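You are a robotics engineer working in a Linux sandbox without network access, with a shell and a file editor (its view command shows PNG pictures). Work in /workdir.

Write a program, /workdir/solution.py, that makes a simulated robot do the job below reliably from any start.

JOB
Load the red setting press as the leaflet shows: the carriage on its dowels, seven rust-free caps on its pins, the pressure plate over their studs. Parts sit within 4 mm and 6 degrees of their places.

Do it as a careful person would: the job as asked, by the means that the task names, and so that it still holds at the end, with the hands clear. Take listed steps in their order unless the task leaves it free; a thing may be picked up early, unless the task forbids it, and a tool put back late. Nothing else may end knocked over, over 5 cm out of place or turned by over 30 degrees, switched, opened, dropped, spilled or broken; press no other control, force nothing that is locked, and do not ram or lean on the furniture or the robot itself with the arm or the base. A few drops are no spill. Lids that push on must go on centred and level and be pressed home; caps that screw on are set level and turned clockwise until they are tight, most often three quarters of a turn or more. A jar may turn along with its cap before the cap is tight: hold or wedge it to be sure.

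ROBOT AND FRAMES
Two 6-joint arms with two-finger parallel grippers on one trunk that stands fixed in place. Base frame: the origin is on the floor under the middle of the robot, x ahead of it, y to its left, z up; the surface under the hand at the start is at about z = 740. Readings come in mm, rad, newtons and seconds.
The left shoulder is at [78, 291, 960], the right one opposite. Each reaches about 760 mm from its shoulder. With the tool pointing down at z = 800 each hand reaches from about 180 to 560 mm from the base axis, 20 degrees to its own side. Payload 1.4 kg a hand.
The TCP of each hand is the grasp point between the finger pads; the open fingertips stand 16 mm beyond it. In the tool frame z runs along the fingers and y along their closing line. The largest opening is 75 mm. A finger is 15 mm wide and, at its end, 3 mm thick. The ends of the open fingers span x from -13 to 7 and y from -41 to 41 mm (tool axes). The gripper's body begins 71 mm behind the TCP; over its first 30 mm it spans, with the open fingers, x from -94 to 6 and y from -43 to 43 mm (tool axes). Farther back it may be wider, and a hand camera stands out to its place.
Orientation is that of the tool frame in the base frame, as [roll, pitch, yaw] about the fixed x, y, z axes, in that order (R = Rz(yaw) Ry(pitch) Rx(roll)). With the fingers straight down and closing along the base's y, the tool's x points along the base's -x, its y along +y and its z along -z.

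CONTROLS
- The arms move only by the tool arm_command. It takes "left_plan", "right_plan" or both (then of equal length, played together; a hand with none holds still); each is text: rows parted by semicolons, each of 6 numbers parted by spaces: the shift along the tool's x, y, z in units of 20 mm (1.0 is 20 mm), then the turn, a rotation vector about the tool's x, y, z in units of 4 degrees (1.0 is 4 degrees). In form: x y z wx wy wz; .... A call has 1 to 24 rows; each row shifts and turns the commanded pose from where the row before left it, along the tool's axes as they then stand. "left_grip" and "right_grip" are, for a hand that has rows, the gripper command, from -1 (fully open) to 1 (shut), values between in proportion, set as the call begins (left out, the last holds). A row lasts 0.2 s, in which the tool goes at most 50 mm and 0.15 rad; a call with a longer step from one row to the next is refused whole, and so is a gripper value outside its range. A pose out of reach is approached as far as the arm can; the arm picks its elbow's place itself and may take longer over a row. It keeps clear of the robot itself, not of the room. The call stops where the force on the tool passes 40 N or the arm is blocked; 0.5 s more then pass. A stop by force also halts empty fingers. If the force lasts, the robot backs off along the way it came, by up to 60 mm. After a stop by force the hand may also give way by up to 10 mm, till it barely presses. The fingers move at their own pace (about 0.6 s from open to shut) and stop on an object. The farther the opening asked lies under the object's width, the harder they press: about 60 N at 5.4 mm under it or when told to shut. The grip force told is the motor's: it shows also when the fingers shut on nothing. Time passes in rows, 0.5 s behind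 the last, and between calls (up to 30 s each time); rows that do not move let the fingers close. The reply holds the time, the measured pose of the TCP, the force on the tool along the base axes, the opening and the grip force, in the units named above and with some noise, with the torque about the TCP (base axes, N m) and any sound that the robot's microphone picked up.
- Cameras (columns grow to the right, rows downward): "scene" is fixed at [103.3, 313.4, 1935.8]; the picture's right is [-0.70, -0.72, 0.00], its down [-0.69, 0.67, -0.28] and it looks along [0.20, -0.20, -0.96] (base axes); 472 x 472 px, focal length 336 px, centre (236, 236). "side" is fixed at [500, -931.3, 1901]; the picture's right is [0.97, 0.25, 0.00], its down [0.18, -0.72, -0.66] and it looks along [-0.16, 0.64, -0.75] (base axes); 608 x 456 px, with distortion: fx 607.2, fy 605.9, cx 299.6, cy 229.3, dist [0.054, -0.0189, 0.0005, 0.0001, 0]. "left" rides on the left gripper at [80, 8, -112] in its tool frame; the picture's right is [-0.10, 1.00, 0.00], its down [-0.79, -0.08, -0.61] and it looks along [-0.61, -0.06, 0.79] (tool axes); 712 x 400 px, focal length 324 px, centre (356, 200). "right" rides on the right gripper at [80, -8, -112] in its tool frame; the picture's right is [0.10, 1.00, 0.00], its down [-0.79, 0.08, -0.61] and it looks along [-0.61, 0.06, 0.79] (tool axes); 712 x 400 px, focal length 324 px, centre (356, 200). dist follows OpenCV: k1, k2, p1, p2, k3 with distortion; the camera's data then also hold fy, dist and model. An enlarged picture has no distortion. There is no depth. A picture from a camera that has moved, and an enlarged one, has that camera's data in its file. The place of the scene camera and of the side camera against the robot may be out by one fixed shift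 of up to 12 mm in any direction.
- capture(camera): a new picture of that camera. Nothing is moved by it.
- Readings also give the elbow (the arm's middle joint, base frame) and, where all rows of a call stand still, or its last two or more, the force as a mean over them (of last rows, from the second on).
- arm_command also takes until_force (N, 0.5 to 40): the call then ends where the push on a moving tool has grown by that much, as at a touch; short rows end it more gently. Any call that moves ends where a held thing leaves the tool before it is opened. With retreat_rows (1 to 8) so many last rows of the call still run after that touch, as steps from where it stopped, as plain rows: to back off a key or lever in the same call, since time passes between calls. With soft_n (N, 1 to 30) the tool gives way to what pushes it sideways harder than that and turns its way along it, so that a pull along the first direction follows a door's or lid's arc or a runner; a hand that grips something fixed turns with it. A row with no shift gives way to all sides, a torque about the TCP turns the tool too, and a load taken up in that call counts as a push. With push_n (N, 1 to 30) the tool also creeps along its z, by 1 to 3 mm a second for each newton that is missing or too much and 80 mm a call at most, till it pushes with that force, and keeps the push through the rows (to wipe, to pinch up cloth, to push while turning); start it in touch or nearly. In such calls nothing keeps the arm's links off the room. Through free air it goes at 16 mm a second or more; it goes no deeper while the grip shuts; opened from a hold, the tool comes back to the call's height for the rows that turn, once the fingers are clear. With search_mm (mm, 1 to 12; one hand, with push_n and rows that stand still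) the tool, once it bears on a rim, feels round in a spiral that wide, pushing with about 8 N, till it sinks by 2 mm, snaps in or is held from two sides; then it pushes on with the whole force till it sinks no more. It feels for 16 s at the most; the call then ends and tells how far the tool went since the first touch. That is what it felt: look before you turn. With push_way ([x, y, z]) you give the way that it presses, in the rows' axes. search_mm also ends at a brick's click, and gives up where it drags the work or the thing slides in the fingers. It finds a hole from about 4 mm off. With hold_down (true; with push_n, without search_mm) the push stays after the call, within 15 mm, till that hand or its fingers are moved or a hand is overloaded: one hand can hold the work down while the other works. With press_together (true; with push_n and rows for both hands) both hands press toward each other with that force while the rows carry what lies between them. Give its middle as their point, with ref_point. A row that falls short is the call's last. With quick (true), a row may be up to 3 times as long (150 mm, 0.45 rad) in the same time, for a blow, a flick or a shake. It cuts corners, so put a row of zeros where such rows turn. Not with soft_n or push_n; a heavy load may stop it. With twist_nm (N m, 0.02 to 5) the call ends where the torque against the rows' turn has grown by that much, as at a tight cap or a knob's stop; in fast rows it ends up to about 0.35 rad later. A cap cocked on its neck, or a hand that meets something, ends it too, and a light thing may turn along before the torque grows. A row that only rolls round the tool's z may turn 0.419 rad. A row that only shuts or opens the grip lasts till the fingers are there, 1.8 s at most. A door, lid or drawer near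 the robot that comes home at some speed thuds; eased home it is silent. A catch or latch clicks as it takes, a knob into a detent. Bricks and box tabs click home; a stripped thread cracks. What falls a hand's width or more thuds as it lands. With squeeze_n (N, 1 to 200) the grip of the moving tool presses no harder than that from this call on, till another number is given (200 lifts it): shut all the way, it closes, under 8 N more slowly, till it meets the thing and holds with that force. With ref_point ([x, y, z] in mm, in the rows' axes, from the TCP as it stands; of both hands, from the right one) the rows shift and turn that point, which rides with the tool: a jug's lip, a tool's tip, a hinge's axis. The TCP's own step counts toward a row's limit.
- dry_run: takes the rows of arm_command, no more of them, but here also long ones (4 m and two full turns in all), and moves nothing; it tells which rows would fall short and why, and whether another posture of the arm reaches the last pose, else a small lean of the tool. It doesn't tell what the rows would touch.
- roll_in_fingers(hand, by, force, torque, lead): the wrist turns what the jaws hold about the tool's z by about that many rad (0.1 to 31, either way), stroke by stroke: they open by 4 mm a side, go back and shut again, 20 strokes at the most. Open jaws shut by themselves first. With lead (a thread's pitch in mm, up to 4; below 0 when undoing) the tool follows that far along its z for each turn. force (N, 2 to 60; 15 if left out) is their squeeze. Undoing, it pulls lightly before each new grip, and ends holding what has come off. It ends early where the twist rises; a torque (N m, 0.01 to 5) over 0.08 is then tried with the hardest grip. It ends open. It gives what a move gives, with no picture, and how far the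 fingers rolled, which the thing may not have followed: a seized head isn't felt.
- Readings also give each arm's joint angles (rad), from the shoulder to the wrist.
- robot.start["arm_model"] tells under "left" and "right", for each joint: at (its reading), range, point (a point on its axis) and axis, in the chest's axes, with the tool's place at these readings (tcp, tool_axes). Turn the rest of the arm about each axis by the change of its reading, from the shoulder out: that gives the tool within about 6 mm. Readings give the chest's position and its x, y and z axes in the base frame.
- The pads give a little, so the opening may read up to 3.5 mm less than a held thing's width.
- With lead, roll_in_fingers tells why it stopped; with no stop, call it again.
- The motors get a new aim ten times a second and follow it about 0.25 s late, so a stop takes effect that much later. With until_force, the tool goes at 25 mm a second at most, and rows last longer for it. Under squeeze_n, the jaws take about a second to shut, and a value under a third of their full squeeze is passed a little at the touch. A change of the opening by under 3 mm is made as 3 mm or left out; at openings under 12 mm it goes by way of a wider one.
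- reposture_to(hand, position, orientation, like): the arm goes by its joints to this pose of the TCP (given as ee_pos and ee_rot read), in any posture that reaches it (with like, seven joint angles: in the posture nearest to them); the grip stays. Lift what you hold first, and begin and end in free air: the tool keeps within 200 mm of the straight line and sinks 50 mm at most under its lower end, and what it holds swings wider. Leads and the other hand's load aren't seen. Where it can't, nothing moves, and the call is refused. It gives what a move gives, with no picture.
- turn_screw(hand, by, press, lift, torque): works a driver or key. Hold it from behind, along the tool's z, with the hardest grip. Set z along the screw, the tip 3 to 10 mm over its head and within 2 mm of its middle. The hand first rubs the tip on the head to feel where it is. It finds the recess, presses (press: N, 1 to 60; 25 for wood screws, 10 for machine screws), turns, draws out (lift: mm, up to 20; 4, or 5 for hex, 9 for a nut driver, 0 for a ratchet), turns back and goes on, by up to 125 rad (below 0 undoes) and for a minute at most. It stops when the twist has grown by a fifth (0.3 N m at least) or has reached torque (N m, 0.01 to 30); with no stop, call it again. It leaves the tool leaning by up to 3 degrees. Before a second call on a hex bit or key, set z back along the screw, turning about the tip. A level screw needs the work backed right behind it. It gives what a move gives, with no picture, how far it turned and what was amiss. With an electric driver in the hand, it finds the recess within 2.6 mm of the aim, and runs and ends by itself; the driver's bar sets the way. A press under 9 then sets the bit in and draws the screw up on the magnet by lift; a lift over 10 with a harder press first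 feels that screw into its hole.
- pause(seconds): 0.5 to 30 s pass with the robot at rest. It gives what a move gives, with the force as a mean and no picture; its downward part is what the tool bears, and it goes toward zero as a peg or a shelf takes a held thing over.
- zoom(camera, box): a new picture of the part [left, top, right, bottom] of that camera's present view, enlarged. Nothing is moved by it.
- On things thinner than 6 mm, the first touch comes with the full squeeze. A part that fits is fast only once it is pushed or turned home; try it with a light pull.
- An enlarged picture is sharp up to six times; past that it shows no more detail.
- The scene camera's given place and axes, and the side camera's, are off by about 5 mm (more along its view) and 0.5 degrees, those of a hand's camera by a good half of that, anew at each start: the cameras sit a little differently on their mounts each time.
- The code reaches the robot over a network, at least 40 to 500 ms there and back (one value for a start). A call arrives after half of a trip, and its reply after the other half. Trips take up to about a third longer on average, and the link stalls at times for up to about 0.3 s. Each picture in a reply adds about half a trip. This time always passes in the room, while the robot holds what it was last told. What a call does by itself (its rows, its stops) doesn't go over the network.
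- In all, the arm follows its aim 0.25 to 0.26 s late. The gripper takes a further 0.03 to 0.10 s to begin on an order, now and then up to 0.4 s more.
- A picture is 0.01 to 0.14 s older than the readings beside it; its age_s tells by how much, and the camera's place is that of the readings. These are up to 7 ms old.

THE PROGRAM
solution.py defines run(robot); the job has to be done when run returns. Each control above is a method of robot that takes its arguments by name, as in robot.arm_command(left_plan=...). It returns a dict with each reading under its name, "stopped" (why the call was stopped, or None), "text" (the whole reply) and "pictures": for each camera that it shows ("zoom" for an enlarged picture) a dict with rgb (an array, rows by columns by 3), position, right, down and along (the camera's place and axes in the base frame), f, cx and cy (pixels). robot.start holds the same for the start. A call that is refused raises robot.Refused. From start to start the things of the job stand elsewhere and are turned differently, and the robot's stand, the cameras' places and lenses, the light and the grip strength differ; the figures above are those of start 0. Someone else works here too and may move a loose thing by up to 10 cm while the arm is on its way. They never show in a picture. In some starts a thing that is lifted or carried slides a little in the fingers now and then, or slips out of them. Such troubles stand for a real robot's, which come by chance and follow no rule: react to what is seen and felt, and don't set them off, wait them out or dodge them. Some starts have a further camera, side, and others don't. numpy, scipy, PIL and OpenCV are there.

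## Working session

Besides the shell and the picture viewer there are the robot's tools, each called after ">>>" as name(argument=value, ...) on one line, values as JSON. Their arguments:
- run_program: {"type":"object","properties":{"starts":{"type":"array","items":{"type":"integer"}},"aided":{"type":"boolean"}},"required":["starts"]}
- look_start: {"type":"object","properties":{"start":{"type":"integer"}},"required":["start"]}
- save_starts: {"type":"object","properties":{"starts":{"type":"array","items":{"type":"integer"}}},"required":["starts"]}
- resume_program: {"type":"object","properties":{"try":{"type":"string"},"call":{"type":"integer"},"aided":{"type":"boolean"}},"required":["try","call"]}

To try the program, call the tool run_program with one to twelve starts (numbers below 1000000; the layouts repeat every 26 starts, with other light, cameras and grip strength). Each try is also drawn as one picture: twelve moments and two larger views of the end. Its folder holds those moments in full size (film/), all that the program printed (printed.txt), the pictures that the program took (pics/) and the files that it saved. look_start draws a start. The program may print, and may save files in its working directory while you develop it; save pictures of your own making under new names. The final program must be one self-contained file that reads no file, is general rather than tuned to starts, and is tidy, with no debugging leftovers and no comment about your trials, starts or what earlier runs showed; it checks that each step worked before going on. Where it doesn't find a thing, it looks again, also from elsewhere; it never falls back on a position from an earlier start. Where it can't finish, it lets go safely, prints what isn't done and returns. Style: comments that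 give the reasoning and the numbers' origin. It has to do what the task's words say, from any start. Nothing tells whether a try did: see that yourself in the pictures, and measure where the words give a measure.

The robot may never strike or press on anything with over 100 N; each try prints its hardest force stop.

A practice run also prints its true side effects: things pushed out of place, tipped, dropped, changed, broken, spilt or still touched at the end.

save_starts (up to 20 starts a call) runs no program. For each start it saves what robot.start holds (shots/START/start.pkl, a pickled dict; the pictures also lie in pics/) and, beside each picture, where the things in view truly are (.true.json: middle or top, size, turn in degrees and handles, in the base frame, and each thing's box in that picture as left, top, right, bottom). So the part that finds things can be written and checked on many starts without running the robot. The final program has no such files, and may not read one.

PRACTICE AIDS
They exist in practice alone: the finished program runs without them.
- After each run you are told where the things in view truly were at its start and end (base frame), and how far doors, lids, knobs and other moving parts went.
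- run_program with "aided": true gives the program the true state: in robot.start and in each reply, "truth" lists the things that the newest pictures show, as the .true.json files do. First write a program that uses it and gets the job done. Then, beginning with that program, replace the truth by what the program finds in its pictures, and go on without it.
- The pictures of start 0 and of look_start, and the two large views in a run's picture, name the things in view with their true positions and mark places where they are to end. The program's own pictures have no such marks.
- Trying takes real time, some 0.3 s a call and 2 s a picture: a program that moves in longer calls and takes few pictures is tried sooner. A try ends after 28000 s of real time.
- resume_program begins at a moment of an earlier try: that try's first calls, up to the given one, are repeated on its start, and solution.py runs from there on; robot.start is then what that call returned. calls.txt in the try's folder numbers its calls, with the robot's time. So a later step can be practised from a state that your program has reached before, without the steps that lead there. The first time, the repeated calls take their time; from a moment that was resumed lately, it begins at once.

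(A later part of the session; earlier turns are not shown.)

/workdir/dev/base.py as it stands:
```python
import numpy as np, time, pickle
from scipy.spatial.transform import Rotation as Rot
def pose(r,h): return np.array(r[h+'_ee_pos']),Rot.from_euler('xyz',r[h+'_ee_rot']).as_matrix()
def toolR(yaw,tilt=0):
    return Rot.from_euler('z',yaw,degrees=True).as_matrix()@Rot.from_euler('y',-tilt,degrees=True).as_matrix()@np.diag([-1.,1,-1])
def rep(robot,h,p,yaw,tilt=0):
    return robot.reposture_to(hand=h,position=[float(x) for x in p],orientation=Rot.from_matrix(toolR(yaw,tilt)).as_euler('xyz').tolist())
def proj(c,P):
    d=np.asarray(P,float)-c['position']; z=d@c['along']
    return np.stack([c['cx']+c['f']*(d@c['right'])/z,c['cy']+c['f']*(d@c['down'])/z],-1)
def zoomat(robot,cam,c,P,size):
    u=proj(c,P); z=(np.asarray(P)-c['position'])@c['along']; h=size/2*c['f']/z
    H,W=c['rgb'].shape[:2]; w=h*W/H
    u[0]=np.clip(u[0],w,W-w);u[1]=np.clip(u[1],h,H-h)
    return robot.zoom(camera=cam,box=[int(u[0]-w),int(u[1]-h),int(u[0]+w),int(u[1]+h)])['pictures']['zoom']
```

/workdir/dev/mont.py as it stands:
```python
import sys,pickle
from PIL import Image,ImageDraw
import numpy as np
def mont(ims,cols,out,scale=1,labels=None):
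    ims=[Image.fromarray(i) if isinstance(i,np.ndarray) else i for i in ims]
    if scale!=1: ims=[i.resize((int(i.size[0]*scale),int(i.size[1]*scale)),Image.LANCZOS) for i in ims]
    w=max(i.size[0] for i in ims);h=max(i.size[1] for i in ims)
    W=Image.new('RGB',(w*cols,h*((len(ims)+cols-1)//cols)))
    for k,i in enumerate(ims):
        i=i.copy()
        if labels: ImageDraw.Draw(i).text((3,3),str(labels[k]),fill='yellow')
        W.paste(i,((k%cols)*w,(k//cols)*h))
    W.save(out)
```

View /tmp/a.png

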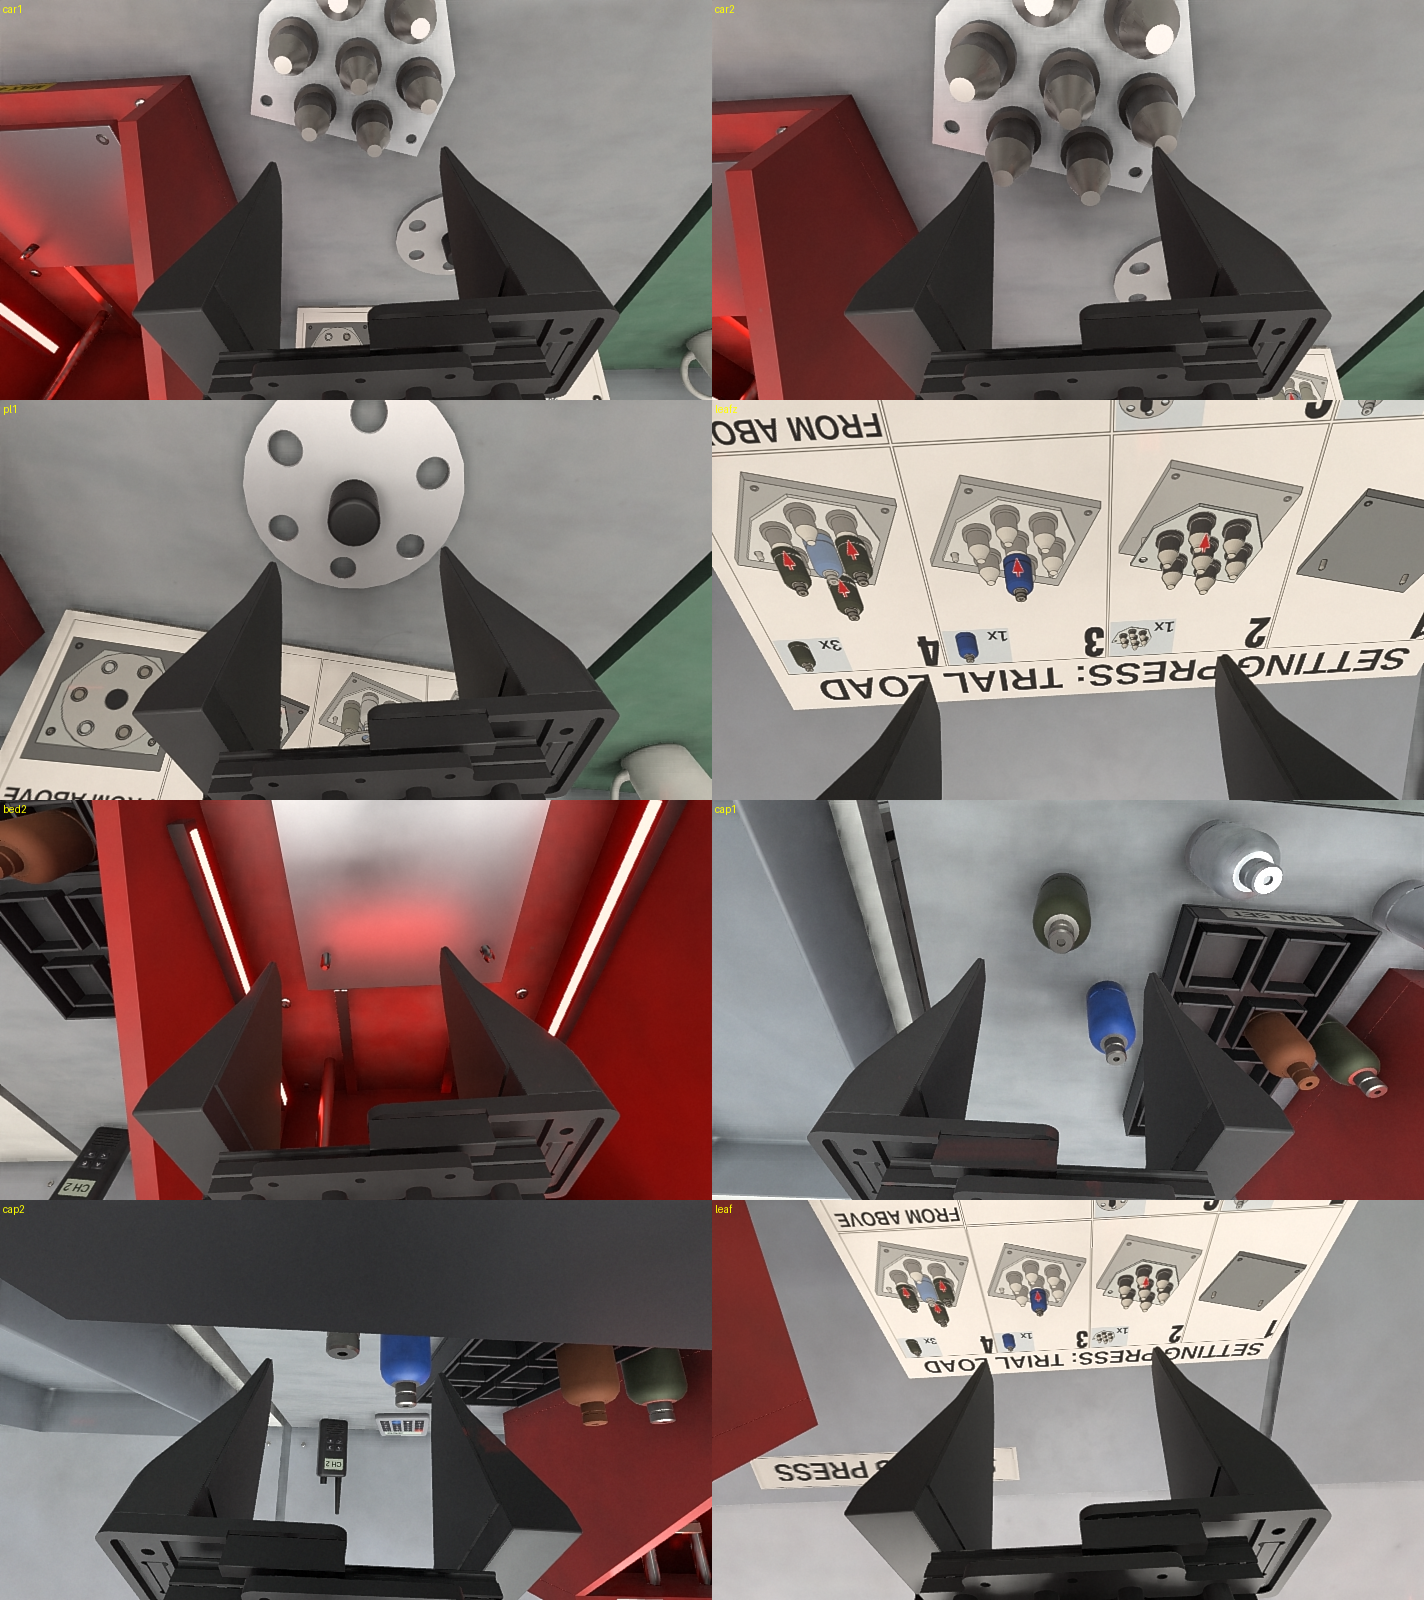

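View /tmp/b.png

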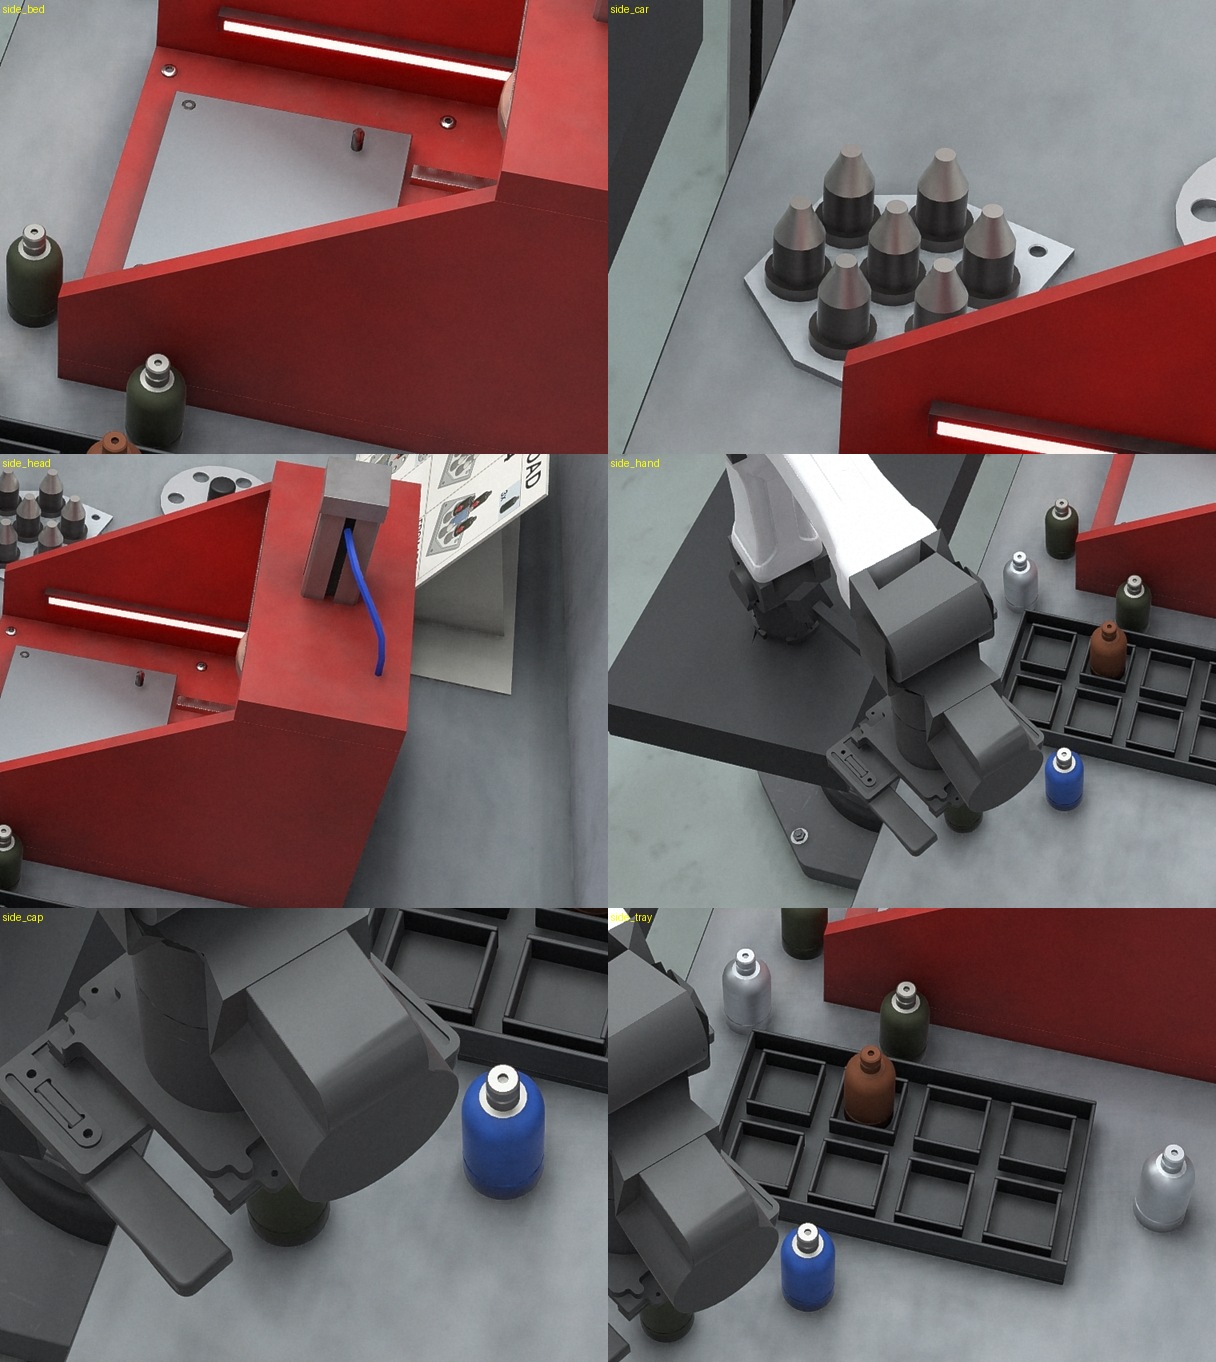

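View /workdir/runs/006_start6/pics/000_side.png

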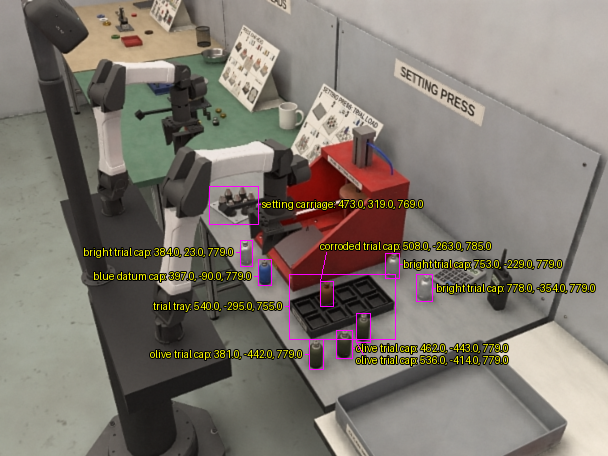

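```bash
cd /workdir; cat > dev/rect.py <<'E'
import numpy as np,cv2,pickle,sys
sys.path.insert(0,'/workdir/dev')
from mont import *
def proj(c,P):
    d=np.asarray(P,float)-c['position']; z=d@c['along']
    return np.stack([c['cx']+c['f']*(d@c['right'])/z,c['cy']+c['f']*(d@c['down'])/z],-1)
def ray(c,u):
    u=np.asarray(u,float)
    return c['along']+((u[...,0]-c['cx'])/c['f'])[...,None]*c['right']+((u[...,1]-c['cy'])/c['f'])[...,None]*c['down']
def back(c,u,z):
    d=ray(c,u); return c['position']+d*((z-c['position'][2])/d[...,2])[...,None]
def tri(obs):
    A=np.zeros((3,3));b=np.zeros(3)
    for c,u in obs:
        d=ray(c,u);d/=np.linalg.norm(d);M=np.eye(3)-np.outer(d,d);A+=M;b+=M@c['position']
    return np.linalg.solve(A,b)
def rect(c,O,ex,ey,half,res,grid=10):
    n=int(half/res); a=np.arange(-n,n+1)*res
    X,Y=np.meshgrid(a,-a)
    P=np.asarray(O)+X[...,None]*np.asarray(ex)+Y[...,None]*np.asarray(ey)
    u=proj(c,P).astype(np.float32)-0.5
    im=cv2.remap(c['rgb'],u[...,0],u[...,1],cv2.INTER_CUBIC)
    if grid:
        o=im.copy()
        for g in np.arange(-(half//grid)*grid,half+1,grid):
            k=int(round(n+g/res)); col=(255,255,0) if g%50==0 else (0,255,255)
            cv2.line(o,(k,0),(k,2*n),col,1);cv2.line(o,(0,k),(2*n,k),col,1)
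        im=cv2.addWeighted(im,.8,o,.2,0)
    return im
E
python3 -c "
import sys;sys.path.insert(0,'dev')
from rect import *
g=pickle.load(open('runs/005_start0/geo.pkl','rb'))
n=['scene_bed','scene_car','scene_plate','scene_head']
mont([g[k]['rgb'] for k in n],2,'/tmp/a.png',labels=n,scale=1.5)
for k in n: print({a:b for a,b in g[k].items() if a!='rgb'})
"
```

```text
{'position': array([ 103.3,  313.4, 1935.8]), 'right': array([-0.6961, -0.718 ,  0.    ]), 'down': array([-0.6888,  0.6679, -0.2819]), 'along': array([ 0.2024, -0.1962, -0.9595]), 'f': 1959.6, 'cx': 244.7, 'cy': 407.9, 'age_s': 0.049}
{'position': array([ 103.3,  313.4, 1935.8]), 'right': array([-0.6961, -0.718 ,  0.    ]), 'down': array([-0.6888,  0.6679, -0.2819]), 'along': array([ 0.2024, -0.1962, -0.9595]), 'f': 2300.4, 'cx': 513.0, 'cy': -157.3, 'age_s': 0.026}
{'position': array([ 103.3,  313.4, 1935.8]), 'right': array([-0.6961, -0.718 ,  0.    ]), 'down': array([-0.6888,  0.6679, -0.2819]), 'along': array([ 0.2024, -0.1962, -0.9595]), 'f': 2334.2, 'cx': 930.1, 'cy': -17.4, 'age_s': 0.045}
{'position': array([ 103.3,  313.4, 1935.8]), 'right': array([-0.6961, -0.718 ,  0.    ]), 'down': array([-0.6888,  0.6679, -0.2819]), 'along': array([ 0.2024, -0.1962, -0.9595]), 'f': 1356.7, 'cx': 379.2, 'cy': 542.6, 'age_s': 0.055}
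```

View /tmp/a.png

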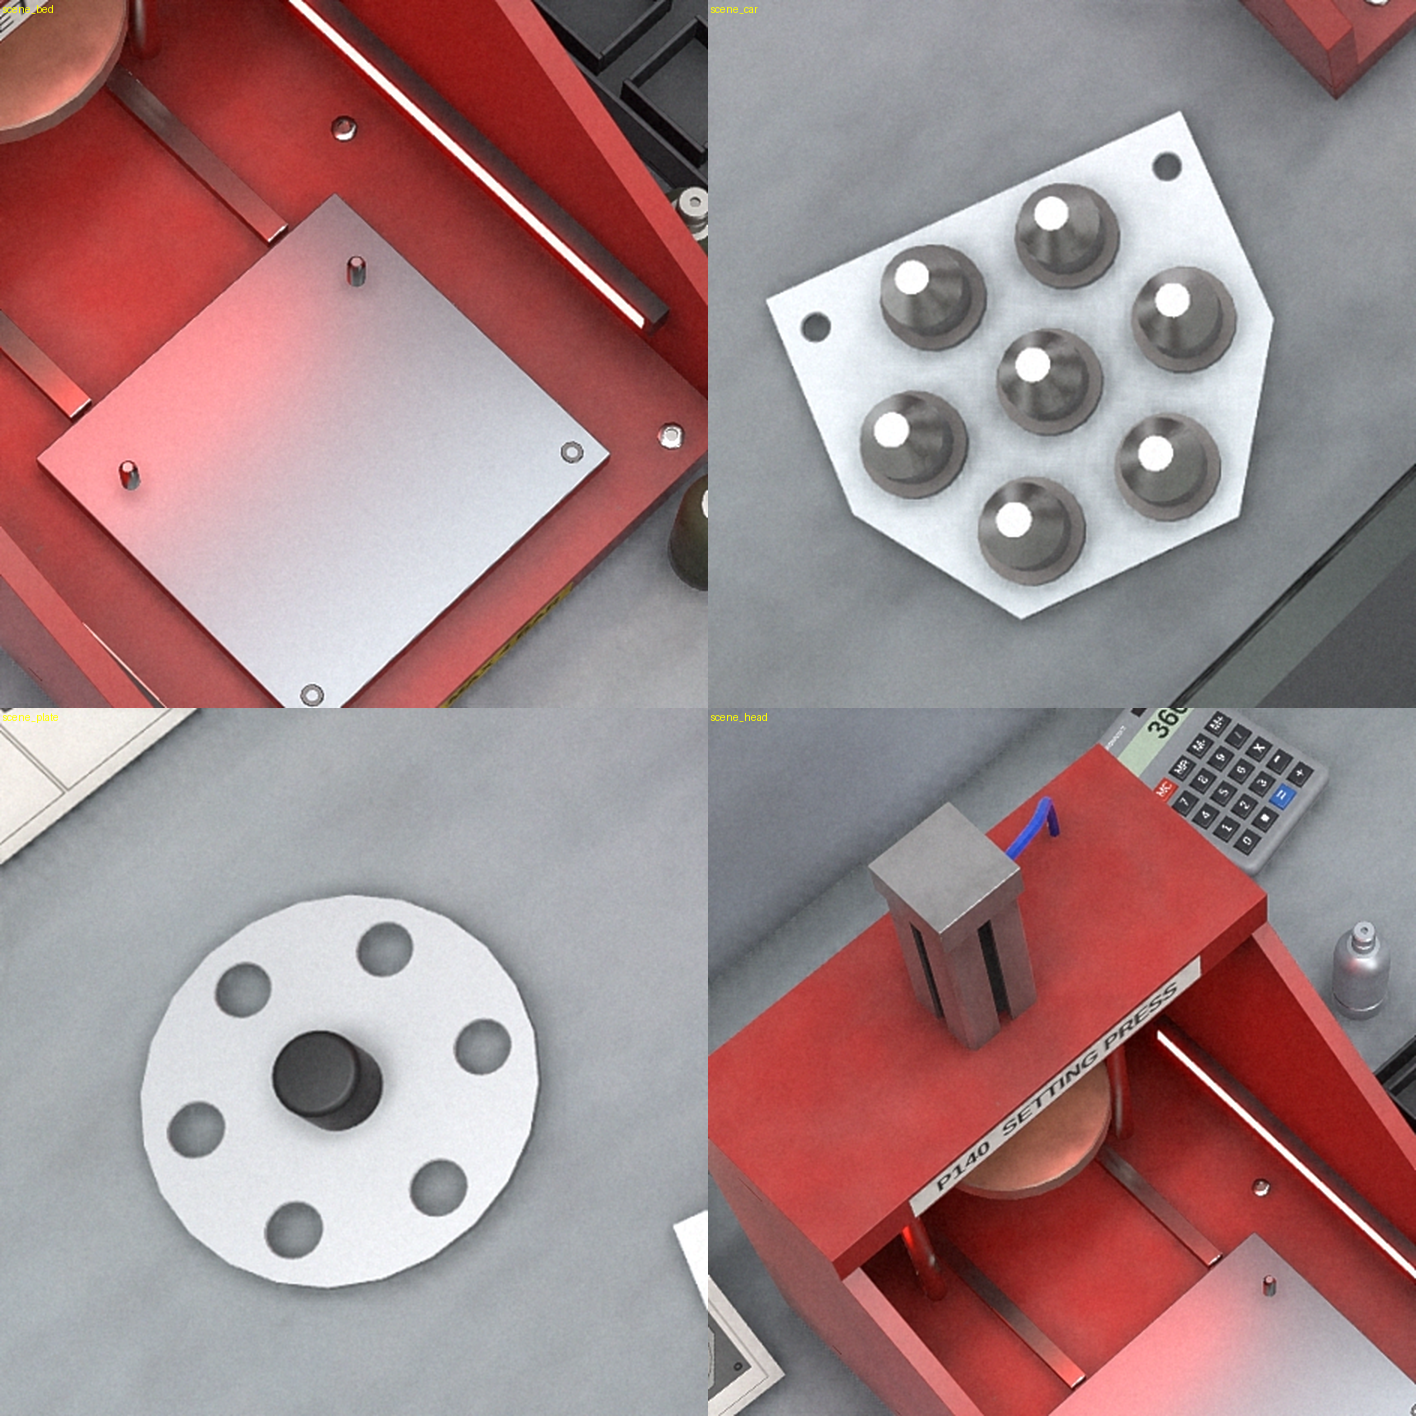

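```bash
cd /workdir; cat > /tmp/m1.py <<'E'
import sys;sys.path.insert(0,'dev')
from rect import *
np.set_printoptions(precision=1,suppress=True)
g=pickle.load(open('runs/005_start0/geo.pkl','rb'))
f=lambda p,o:(np.array(p,float)-o+.5)/1.5
c=g['scene_car'];o=[708,0]
tips=back(c,f([(1032,364),(912,277),(1051,213),(1172,299),(1155,453),(1013,519),(891,429)],o),799)
out=back(c,f([(766,300),(1181,111),(1273,318),(1240,516),(1021,619),(852,514),(815,327),(1167,166)],o),745)
print(tips.mean(0))
e=out[1]-out[0];e/=np.linalg.norm(e);n=np.cross([0,0,1],e);print(np.degrees(np.arctan2(e[1],e[0])))
O=tips.mean(0)
print((tips-O)@np.c_[e,n]);print((out-O)@np.c_[e,n])
c=g['scene_plate'];o=[0,708]
h=back(c,f([(385,949),(482,1046),(439,1188),(294,1230),(196,1129),(243,989)],o),744);print(h.mean(0),np.linalg.norm(h-h.mean(0),axis=1))
print(back(c,f([(316,1074)],o),776))
print('hole d',np.linalg.norm(np.diff(back(c,f([(356,949),(414,949)],o),744),axis=0)),'knob',np.linalg.norm(np.diff(back(c,f([(273,1074),(360,1074)],o),776),axis=0)))
# bed: triangulate scene+side
cs=g['scene_bed'];cd=g['side_bed']
pairs={'FLcorner':None,'BLcorner':((38,460),(411,134)),'dowelLtop':((128,466),(358,130)),'dowelLfoot':((130,483),(357,147)),'screwFL':((312,695),(189,104))}
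for k,v in pairs.items():
    if v: print(k,tri([(cs,f(v[0],[0,0])),(cd,np.array(v[1])+.5)]))
for z in (756,760,764):
  print(z,back(cs,f([(38,460),(335,194),(609,455),(130,483),(357,279),(572,452),(312,695)],[0,0]),z)[:,:2].tolist())
ch=g['scene_head'];cd=g['side_head']
for k,a,b in [('headFR',(1267,895),(240,706-454)),('headBR',(1101,744),(407,731-454)),('headFL',(832,1258),(277,462-454)),('cylFR',(1019,868),(325,504-454))]:
    print(k,tri([(ch,f(a,[708,708])),(cd,np.array(b)+.5)]))
E
python3 /tmp/m1.py
```

```text
[297.4 327.6 799. ]
-109.11806438496893
[[ -0.1   0.1]
 [-24.8  42.9]
 [ 24.9  43. ]
 [ 49.8   0.1]
 [ 24.9 -43.2]
 [-25.  -43.1]
 [-49.8   0.1]]
[[-78.2  67.3]
 [ 77.6  67.3]
 [ 77.4 -12. ]
 [ 40.1 -68.1]
 [-40.1 -68. ]
 [-78.5 -12.1]
 [-66.3  51.6]
 [ 65.4  51.6]]
[502.3 430.6 744. ] [49.8 49.8 50.3 50.  50.1 50.1]
[[500.7 430.3 776. ]]
hole d 20.1247365579212 knob 29.078275317164728
BLcorner [491.6 122.5 748.9]
dowelLtop [456.5 100.  767.8]
dowelLfoot [456.9 101.2 748.5]
screwFL [335.5 110.2 749.7]
756 [[497.41268825302706, 125.70751058541478], [498.07970180585875, -50.14114463361926], [330.16725253016557, -50.03004956812282], [462.64401570246133, 104.66276759111716], [462.651021263675, -29.216722495341116], [342.0631869127069, -39.699681938879564], [341.95719373915347, 113.57883621354688]]
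760 [[496.0764865637474, 126.34386416878345], [496.7412386703922, -48.908592863374736], [329.398080628046, -48.797874455160866], [461.42569389977456, 105.37047137958601], [461.43267570929737, -28.055112993746434], [341.25368297335206, -38.50253095756449], [341.1480491596005, 114.25631091701001]]
764 [[494.74028487446776, 126.9802177521521], [495.40277553492564, -47.676041093130266], [328.6289087259264, -47.56569934219891], [460.2073720970878, 106.07817516805486], [460.2143301549198, -26.893503492151865], [340.4441790339972, -37.30537997624941], [340.3389045800475, 114.93378562047315]]
headFR [ 547.9 -119.1  991. ]
headBR [ 675.8 -116.9  996. ]
headFL [546.8 183.1 994.5]
cylFR [ 583.5    6.6 1105. ]
```

```bash
cd /workdir; cat dev/base.py > solution.py; cat >> solution.py <<'E'
def run(robot):
    S=robot.start['pictures']; out={}
    r=rep(robot,'left',[400,250,1050],-10,50)
    for n,roll,grip in [('top',0,-1),('s+',90,-1),('s-',-90,-1),('topc',0,1)]:
        R=toolR(-20,90)@Rot.from_euler('z',roll,degrees=True).as_matrix()
        r=robot.reposture_to(hand='left',position=[700,70,1150],orientation=Rot.from_matrix(R).as_euler('xyz').tolist())
        r=robot.arm_command(left_plan='0 0 0 0 0 0;0 0 0 0 0 0;0 0 0 0 0 0',left_grip=grip)
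        p,R=pose(r,'left')
        for cam in ('scene','side'):
            c=zoomat(robot,cam,S[cam],p-R[:,2]*110,330);c['p']=p;c['R']=R;out[n+cam]=c
        c=zoomat(robot,'scene',S['scene'],p-R[:,2]*35,140);c['p']=p;c['R']=R;out[n+'z']=c
        out[n+'hand']=robot.capture(camera='left')['pictures']['left']
    for g in (0.6,0.4,0.2,0,-0.2,-0.5):
        r=robot.arm_command(left_plan='0 0 0 0 0 0',left_grip=g);print(g,r['left_finger_gap'],r['clock'])
        out['g%g'%g]=robot.capture(camera='left')['pictures']['left']
    pickle.dump(out,open('geo.pkl','wb'))
E
```

```text
(no output)
```

>>> run_program(starts=[23])

```text
start 23: the program ran to its end; ended at 23 s after 37 calls; force stops 0; side effects: none; picture: runs/007_start23/film.png
truly, at the start (base frame, mm): setting carriage middle [271.0, 362.0, 769.0], turned 121.0 degrees; blue datum cap middle [365.0, -355.0, 779.0], turned -124.0 degrees; olive trial cap middle [211.0, -345.0, 779.0], turned 133.0 degrees; bright trial cap middle [278.0, -331.0, 779.0], turned -1.0 degrees; olive trial cap middle [231.0, -35.0, 779.0], turned -109.0 degrees; bright trial cap middle [201.0, 35.0, 779.0], turned 57.0 degrees; olive trial cap middle [520.0, -117.0, 779.0], turned -117.0 degrees; bright trial cap middle [564.0, -185.0, 779.0], turned -106.0 degrees; pressure plate middle [459.0, 441.0, 758.0], turned 4.0 degrees; laundry crate middle [350.0, -645.0, 775.0], turned -90.0 degrees; corroded trial cap middle [309.0, -163.0, 785.0], turned -90.0 degrees; trial tray middle [340.0, -195.0, 755.0], turned -90.0 degrees
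truly, at the end (base frame, mm): setting carriage middle [271.0, 362.0, 769.0], turned 121.0 degrees; blue datum cap middle [365.0, -355.0, 779.0], turned -124.0 degrees; olive trial cap middle [211.0, -345.0, 779.0], turned 133.0 degrees; bright trial cap middle [278.0, -331.0, 779.0], turned -1.0 degrees; olive trial cap middle [231.0, -35.0, 779.0], turned -109.0 degrees; bright trial cap middle [201.0, 35.0, 779.0], turned 57.0 degrees; olive trial cap middle [520.0, -117.0, 779.0], turned -117.0 degrees; bright trial cap middle [564.0, -185.0, 779.0], turned -106.0 degrees; pressure plate middle [459.0, 441.0, 758.0], turned 4.0 degrees; laundry crate middle [350.0, -645.0, 775.0], turned -90.0 degrees; corroded trial cap middle [309.0, -163.0, 785.0], turned -90.0 degrees; trial tray middle [340.0, -195.0, 755.0], turned -90.0 degrees
<frozen runpy>:88: UserWarning: Gimbal lock detected. Setting third angle to zero since it is not possible to uniquely determine all angles.
0.6 14.8 16.2
0.4 21.8 17.5
0.2 30.0 18.7
0 37.1 19.9
-0.2 44.9 21.2
-0.5 56.2 22.5
```

```bash
cd /workdir; python3 -c "
import sys;sys.path.insert(0,'dev')
from rect import *
g=pickle.load(open('runs/007_start23/geo.pkl','rb'))
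ims=[]
for n,ax,off in [('top',1,-44),('s+',0,0)]:
    c=g[n+'scene'];p,R=c['p'],c['R']
    O=p-R[:,2]*100+R[:,0]*off
    ims.append(rect(c,O,R[:,ax],-R[:,2],150,0.42))
for n,ax,off in [('top',1,-10),('s+',0,0)]:
    c=g[n+'z'];p,R=c['p'],c['R']
    O=p-R[:,2]*50+R[:,0]*off
    ims.append(rect(c,O,R[:,ax],-R[:,2],90,0.252))
ims=[(255*(i/255.)**0.6).astype(np.uint8) for i in ims]
mont(ims,2,'/tmp/a.png')
"
```

```text
(no output)
```

View /tmp/a.png

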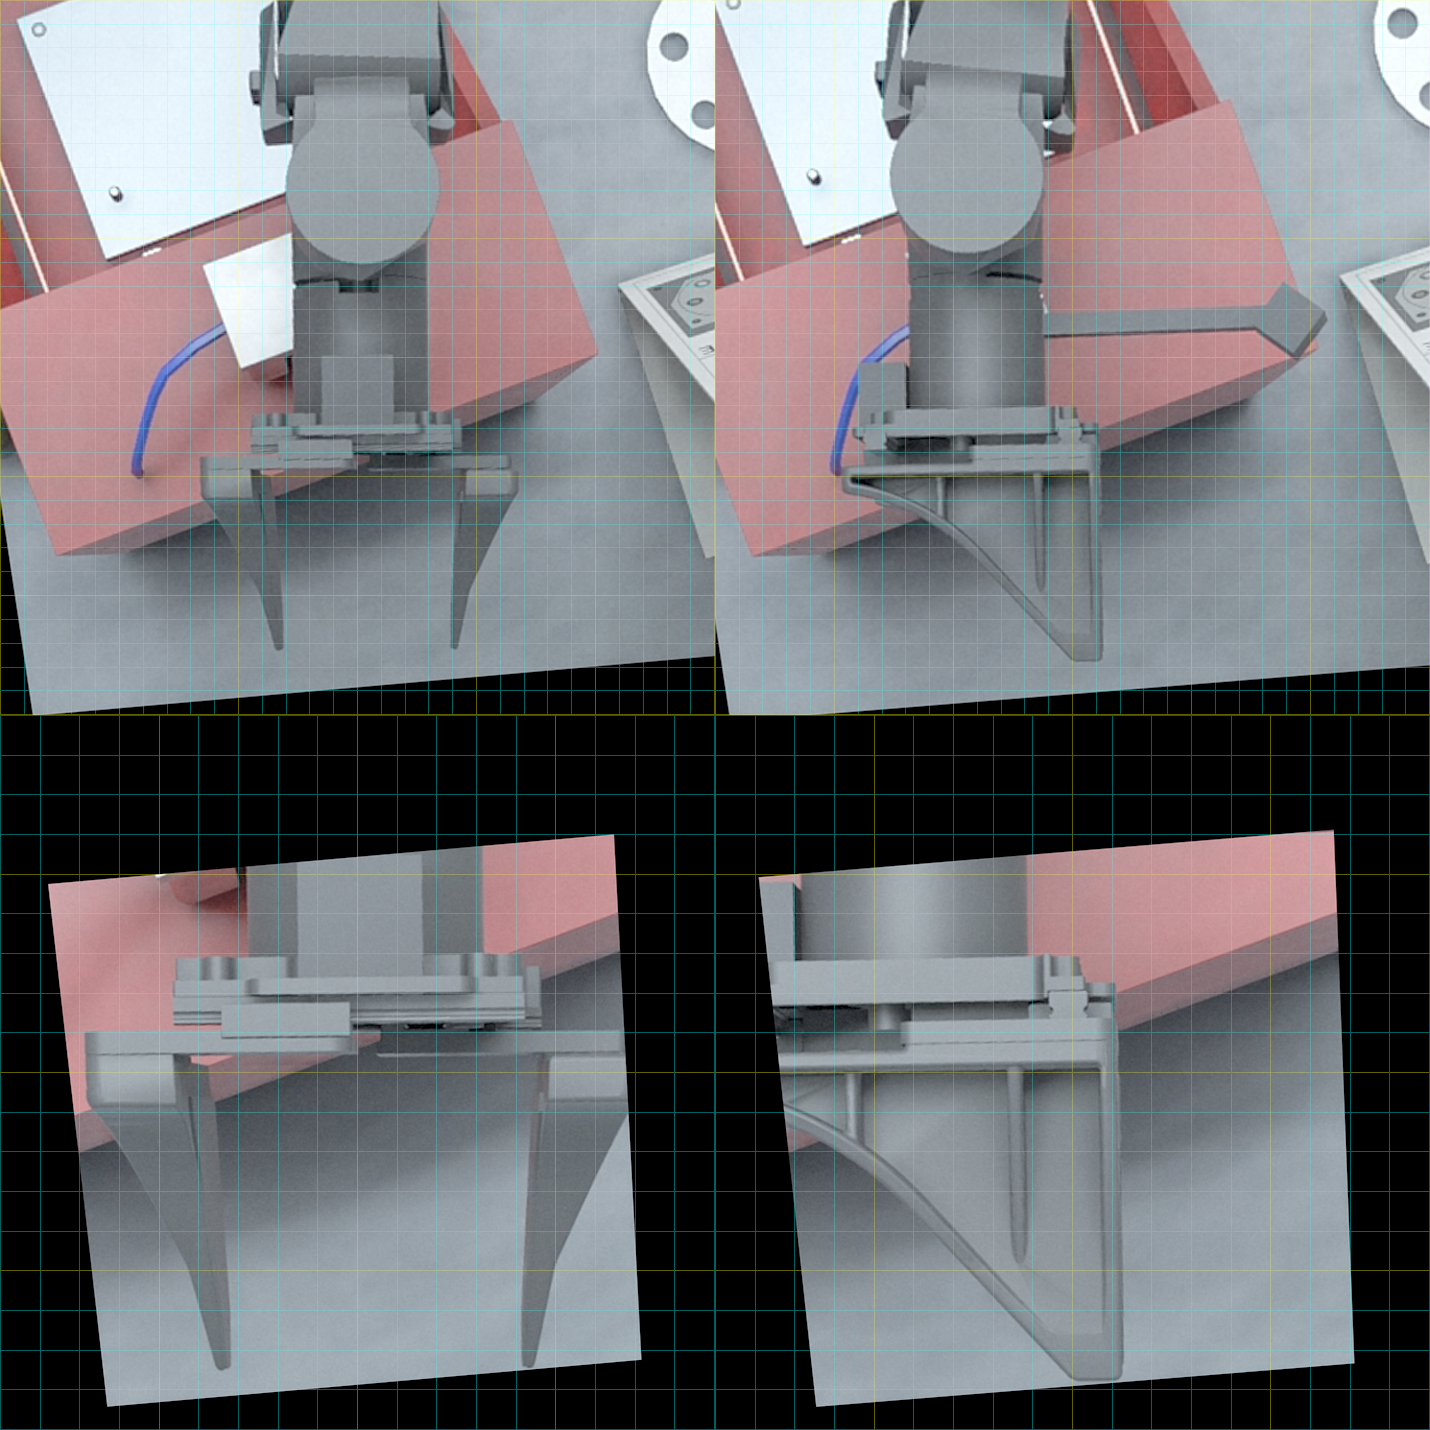

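```bash
cd /workdir; mkdir -p src; cat > src/a_geom.py <<'E'
import math

import cv2
import numpy as np
from scipy.spatial import ConvexHull
from scipy.spatial.transform import Rotation

# ======================================================================================
# Frames.  Lengths are in mm, angles in rad; a pose is a 4 x 4 matrix.
# ======================================================================================
DEG = math.pi / 180
UP = np.array([0.0, 0.0, 1.0])
HANDS = ("left", "right")


def pose(p=(0, 0, 0), R=None):
    T = np.eye(4)
    T[:3, 3] = p
    if R is not None:
        T[:3, :3] = R
    return T


def inv(T):
    return pose(-T[:3, :3].T @ T[:3, 3], T[:3, :3].T)


def apply(T, P):
    return np.asarray(P, float) @ T[:3, :3].T + T[:3, 3]


def turn(v):
    return cv2.Rodrigues(np.asarray(v, float))[0]


def turn_vector(R):
    return Rotation.from_matrix(R).as_rotvec()


def rot_z(a):
    return turn([0.0, 0.0, a])


def flat(x, y, z, yaw=0.0):
    """Pose of a thing that stands upright."""
    return pose((x, y, z), rot_z(yaw))


def yaw_of(T):
    return math.atan2(T[1, 0], T[0, 0])


def lean_of(T):
    return math.acos(min(1.0, max(-1.0, T[2, 2])))


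def wrap(a, period=2 * math.pi):
    return (a + period / 2) % period - period / 2


def unit(v):
    return v / np.maximum(np.linalg.norm(v, axis=-1, keepdims=True), 1e-9)


def nudge(T, d):
    """T shifted by d[:3] and turned by d[3:] about its own origin, both along the outer axes."""
    return pose(T[:3, 3] + d[:3], turn(d[3:]) @ T[:3, :3])


def offset(A, B):
    """The d for which nudge(A, d) is B."""
    return np.r_[B[:3, 3] - A[:3, 3], turn_vector(B[:3, :3] @ A[:3, :3].T)]


def shifted(T, v):
    return pose(T[:3, 3] + v, T[:3, :3])


def tool_axes(heading, tilt):
    """Fingers down with the camera at the back, then swung forward by tilt, toward heading.
    The closing line stays level, so an upright round thing can be held at any tilt."""
    return rot_z(heading) @ turn([0.0, -tilt, 0.0]) @ np.diag([-1.0, 1.0, -1.0])


# ======================================================================================
# Arm kinematics.  Link sizes and joint ranges are those of robot.start["arm_model"].
# Joints here: azimuth, shoulder, elbow, wrist pitch, wrist swing, roll (the last two 0 when straight).
# ======================================================================================
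ARM_BASE = {"left": np.array([60.0, 300.0, 960.0]), "right": np.array([60.0, -300.0, 960.0])}
SHOULDER_OUT, UPPER_ARM, FOREARM, FOREARM_BEND = 20.0, 264.0, 252.3, 0.2398
WRIST_LINK, TCP_ALONG, TCP_ASIDE = 74.0, 166.2, 44.3
JOINT_LOW = np.array([-2.58, -1.536, 0.035, -1.536, -1.536, -2.059])
JOINT_HIGH = np.array([2.58, 2.059, 3.054, 1.536, 1.536, 2.059])


def forward(hand, q):
    """Tool pose, a point on each joint's axis, and those axes."""
    out = np.array([math.cos(q[0]), math.sin(q[0]), 0.0])
    side = np.array([-out[1], out[0], 0.0])
    way = lambda a: math.sin(a) * out + math.cos(a) * UP
    pitch = q[1] + q[2] + q[3]
    shoulder = ARM_BASE[hand] + SHOULDER_OUT * out
    elbow = shoulder + UPPER_ARM * way(q[1])
    wrist = elbow + FOREARM * way(q[1] + q[2] - FOREARM_BEND)
    knuckle = wrist + WRIST_LINK * way(pitch)
    x0 = way(pitch + math.pi / 2)
    z = math.cos(q[4]) * way(pitch) + math.sin(q[4]) * side
    y0 = math.cos(q[4]) * side - math.sin(q[4]) * way(pitch)
    x = math.cos(q[5]) * x0 + math.sin(q[5]) * y0
    y = math.cos(q[5]) * y0 - math.sin(q[5]) * x0
    T = pose(knuckle + TCP_ALONG * z + TCP_ASIDE * x, np.array([x, y, z]).T)
    return (T, np.array([ARM_BASE[hand], shoulder, elbow, wrist, knuckle, knuckle]),
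            np.array([UP, side, side, side, -x0, z]))


def inverse(hand, T):
    """Joint angles (elbow up) for a tool pose, or None where the links are too short."""
    x, z = T[:3, 0], T[:3, 2]
    k = T[:3, 3] - TCP_ALONG * z - TCP_ASIDE * x - ARM_BASE[hand]
    azimuth = math.atan2(k[1], k[0])
    out = np.array([math.cos(azimuth), math.sin(azimuth), 0.0])
    side = np.array([-out[1], out[0], 0.0])
    swing = math.asin(max(-1.0, min(1.0, z @ side)))
    pitch = math.atan2(z @ out, z[2]) % (2 * math.pi)
    r = k @ out - SHOULDER_OUT - WRIST_LINK * math.sin(pitch)
    h = k[2] - WRIST_LINK * math.cos(pitch)
    c = (r * r + h * h - UPPER_ARM ** 2 - FOREARM ** 2) / (2 * UPPER_ARM * FOREARM)
    if abs(c) > 1:
        return None
    bend = math.acos(c)
    shoulder = math.atan2(r, h) - math.atan2(FOREARM * math.sin(bend), UPPER_ARM + FOREARM * c)
    x0 = math.cos(pitch) * out - math.sin(pitch) * UP
    y0 = math.cos(swing) * side - math.sin(swing) * (math.sin(pitch) * out + math.cos(pitch) * UP)
    elbow = bend + FOREARM_BEND
    return np.array([azimuth, shoulder, elbow, pitch - shoulder - elbow, swing, math.atan2(x @ y0, x @ x0)])
E
cat > /tmp/t.py <<'E'
exec(open('src/a_geom.py').read())
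import pickle
np.set_printoptions(precision=3,suppress=True)
for s in (0,7,21):
    d=pickle.load(open(f'shots/{s}/start.pkl','rb'))
    for h in HANDS:
        T=pose(d[h+'_ee_pos'],Rotation.from_euler('xyz',d[h+'_ee_rot']).as_matrix())
        q=inverse(h,T);print(h,q,d[h+'_joint angles'],offset(T,forward(h,q)[0]))
        c=d['pictures'][h];C=pose(c['position'],np.array([c['right'],c['down'],c['along']]).T)
        X=inv(T)@C; print('   cam',X[:3,3],turn_vector(X[:3,:3]))
E
python3 /tmp/t.py
python3 - <<'E'
import pickle,numpy as np
# reach table
exec(open('/workdir/src/a_geom.py').read())
for z in (780,815,850,890,930):
    row=[]
    for t in (0,10,20,30,40,50,60,70):
        ok=[r for r in range(0,900,5) if (q:=inverse('left',pose((60+r,300,z),tool_axes(0,t*DEG)))) is not None and (q>JOINT_LOW).all() and (q<JOINT_HIGH).all() and q[2]>0.5 and abs(q[0])<.1]
        row.append(f'{t}:{min(ok)}-{max(ok)}')
    print(z,row)
E
```

```text
left [-0.484  0.177  1.603  1.361 -0.004 -0.483] [0.485, 0.176, 0.0, 1.604, 1.361, 1.567, 0.482] [ 0. -0. -0. -0. -0. -0.]
   cam [  79.937    7.772 -111.769] [-0.496 -0.549  1.602]
right [ 0.714  0.199  1.439  1.501 -0.002  0.71 ] [0.714, 0.199, 0.0, 1.44, 1.501, 1.573, 0.712] [ 0.  0. -0.  0. -0.  0.]
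   cam [  80.8     -8.643 -110.848] [-0.533 -0.486  1.416]
left [-0.889  0.55   1.09   1.498  0.002 -0.885] [0.888, 0.55, 0.0, 1.089, 1.497, 1.573, 0.885] [ 0. -0.  0. -0. -0.  0.]
   cam [  79.684    7.935 -111.532] [-0.497 -0.546  1.601]
right [-1.04   0.034  1.767  1.335 -0.008 -1.041] [-1.04, 0.033, 0.0, 1.768, 1.335, 1.578, -1.04] [ 0. -0. -0. -0. -0. -0.]
   cam [  78.448   -8.405 -110.719] [-0.534 -0.484  1.417]
left [0.27  0.157 1.478 1.509 0.005 0.263] [-0.271, 0.154, 0.0, 1.482, 1.508, 1.574, -0.264] [ 0.  0.  0.  0. -0. -0.]
   cam [  80.198    8.026 -111.352] [-0.497 -0.549  1.6  ]
right [-0.     0.475  1.617  1.044  0.004 -0.002] [0.0, 0.473, 0.0, 1.62, 1.044, 1.567, -0.003] [ 0.  0.  0. -0. -0.  0.]
   cam [  78.96    -7.276 -110.723] [-0.534 -0.484  1.415]
780 ['0:40-480', '10:75-525', '20:120-565', '30:175-610', '40:220-650', '50:265-685', '60:290-715', '70:390-735']
815 ['0:0-475', '10:0-520', '20:35-560', '30:80-605', '40:195-645', '50:250-685', '60:290-715', '70:345-740']
850 ['0:0-470', '10:0-510', '20:20-555', '30:65-595', '40:115-640', '50:210-680', '60:280-715', '70:315-740']
890 ['0:0-455', '10:5-495', '20:20-540', '30:45-585', '40:95-630', '50:140-670', '60:185-710', '70:300-735']
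930 ['0:15-430', '10:20-480', '20:25-525', '30:45-570', '40:75-615', '50:120-660', '60:165-700', '70:205-730']
```

```bash
cd /workdir; cat > dev/layouts.py <<'E'
import json,numpy as np
def truth(s):
    T={}
    for c in ('scene','side','left','right'):
        for x in json.load(open(f'/workdir/shots/{s}/pics/000_{c}.true.json'))['things']:
            T[(x['name'],tuple(x['centre']))]=x
    return list(T.values())
def press(s):
    t=[x for x in truth(s) if x['name']=='trial tray'][0]
    yaw=0 if abs(t['yaw']+90)<5 else -np.pi/4
    R=np.array([[np.cos(yaw),-np.sin(yaw)],[np.sin(yaw),np.cos(yaw)]])
    c=np.array(t['centre'][:2])
    if yaw==0: c=np.array([round((c[0]-40)/50)*50+40,round((c[1]-5)/50)*50+5])
    return c+R@[20,275],yaw
if __name__=='__main__':
  L,Rr=np.array([60,300]),np.array([60,-300])
  for s in range(26):
    b,yaw=press(s);T=truth(s);R=np.array([[np.cos(yaw),-np.sin(yaw)],[np.sin(yaw),np.cos(yaw)]])
    d=lambda p:f"{np.linalg.norm(p[:2]-L):.0f}/{np.linalg.norm(p[:2]-Rr):.0f}"
    g=lambda n:[np.array(x['centre']) for x in T if n in x['name'] and 'corr' not in x['name']]
    print(s,b.round(),'bed',d(b),'car',d(g('carriage')[0]),'pl',d(g('plate')[0]),'caps',' '.join(d(p) for p in g('cap')))
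  import matplotlib
E
python3 dev/layouts.py 2>&1 | head -26; python3 - <<'E'
import sys;sys.path.insert(0,'/workdir/dev')
from layouts import *
import cv2
im=np.full((900,1200,3),255,np.uint8)
f=lambda p:(int(600-p[1]),int(500-p[0]))
for s in range(26):
    b,yaw=press(s);R=np.array([[np.cos(yaw),-np.sin(yaw)],[np.sin(yaw),np.cos(yaw)]])
    for x in truth(s):
        p=(np.array(x['centre'][:2])-b)@R
        n=x['name']
        if 'cap' in n: cv2.circle(im,f(p),18,(0,0,255) if 'corr' in n else (0,120,0),1)
        elif 'carr' in n: cv2.circle(im,f(p),78,(255,0,0),1)
        elif 'plate' in n: cv2.circle(im,f(p),68,(200,0,200),1)
        elif 'tray' in n: cv2.rectangle(im,f(p+[131,68]),f(p-[131,68]),(0,0,0),1)
        else: cv2.putText(im,n,f(p),0,.4,(0,0,0))
    for a in ([60,300],[60,-300]): cv2.circle(im,f((np.array(a)-b)@R),5,(0,0,0),-1)
cv2.rectangle(im,f([-110,150]),f([266,-150]),(0,0,255),2)
cv2.imwrite('/tmp/a.png',im)
E
```

```text
0 [410.  30.] bed 442/481 car 237/662 pl 457/845 caps 719/296 545/345 624/161 423/314 746/522 731/227 485/241
1 [510. 130.] bed 481/622 car 357/771 pl 548/914 caps 611/553 313/515 550/302 523/454 745/439 717/638 396/402
2 [410. -20.] bed 474/448 car 247/610 pl 480/774 caps 660/454 463/272 805/545 538/178 778/247 819/414 570/308
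3 [460.  30.] bed 483/519 car 320/771 pl 498/802 caps 736/611 520/288 586/411 807/548 566/232 754/374 781/601
4 [460. 280.] bed 400/705 car 476/1003 pl 596/1041 caps 480/443 286/486 261/538 644/701 495/308 672/621 587/394
5 [410. 330.] bed 351/721 car 350/890 pl 560/1057 caps 444/615 249/752 196/540 604/711 577/502 514/362 599/642
6 [560. -20.] bed 594/573 car 413/744 pl 662/851 caps 515/397 808/351 971/720 845/427 426/457 858/489 872/697
7 [ 417. -305.] bed 702/357 car 583/606 pl 791/644 caps 907/413 955/418 729/219 889/291 576/248 813/213 996/480
8 [460. 130.] bed 435/587 car 362/857 pl 524/856 caps 775/593 623/275 761/476 310/521 412/347 355/394 502/264
9 [460. -20.] bed 512/488 car 270/611 pl 481/711 caps 611/371 297/480 791/347 831/593 905/621 516/273 694/498
10 [410. 230.] bed 357/635 car 353/879 pl 496/939 caps 291/407 409/482 223/552 662/434 584/370 561/289 547/608
11 [460. -20.] bed 512/488 car 322/708 pl 508/806 caps 653/418 846/596 801/344 545/227 405/317 483/256 740/553
12 [510.  80.] bed 501/589 car 366/777 pl 553/857 caps 816/526 455/376 798/465 668/413 600/503 700/334 777/677
13 [460. -20.] bed 512/488 car 315/710 pl 500/769 caps 815/623 600/214 832/437 923/588 629/407 538/259 423/386
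14 [510.  30.] bed 525/558 car 355/725 pl 563/842 caps 859/692 825/421 528/324 422/409 659/501 753/371 807/684
15 [460.  30.] bed 483/519 car 288/692 pl 495/802 caps 494/290 636/210 834/630 337/430 406/336 859/592 807/472
16 [510.  30.] bed 525/558 car 349/680 pl 556/815 caps 826/665 422/416 667/337 731/593 513/373 804/398 771/422
17 [ 453. -269.] bed 691/394 car 612/650 pl 787/706 caps 1001/454 497/317 602/164 982/499 820/232 906/330 769/169
18 [410. 230.] bed 357/635 car 337/857 pl 503/923 caps 680/712 372/449 404/284 524/583 499/243 242/500 294/396
19 [460. -20.] bed 512/488 car 313/668 pl 491/743 caps 770/311 435/337 515/275 882/573 716/234 845/456 793/601
20 [460. 180.] bed 418/625 car 370/881 pl 545/948 caps 752/560 239/600 626/383 673/639 302/473 630/304 756/656
21 [460. 280.] bed 400/705 car 368/896 pl 567/981 caps 509/312 410/540 271/662 247/590 629/647 511/628 621/479
22 [410.  30.] bed 442/481 car 266/700 pl 483/786 caps 729/364 504/244 399/293 738/276 634/159 748/546 362/374
23 [360.  80.] bed 372/484 car 220/695 pl 423/842 caps 723/310 662/158 668/220 376/315 300/363 621/495 699/517
24 [410. -20.] bed 474/448 car 195/583 pl 360/753 caps 702/509 560/184 805/513 772/310 419/274 503/234 892/503
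25 [410. 130.] bed 389/554 car 248/728 pl 494/949 caps 726/525 439/372 354/363 717/360 288/415 582/526 477/226
```

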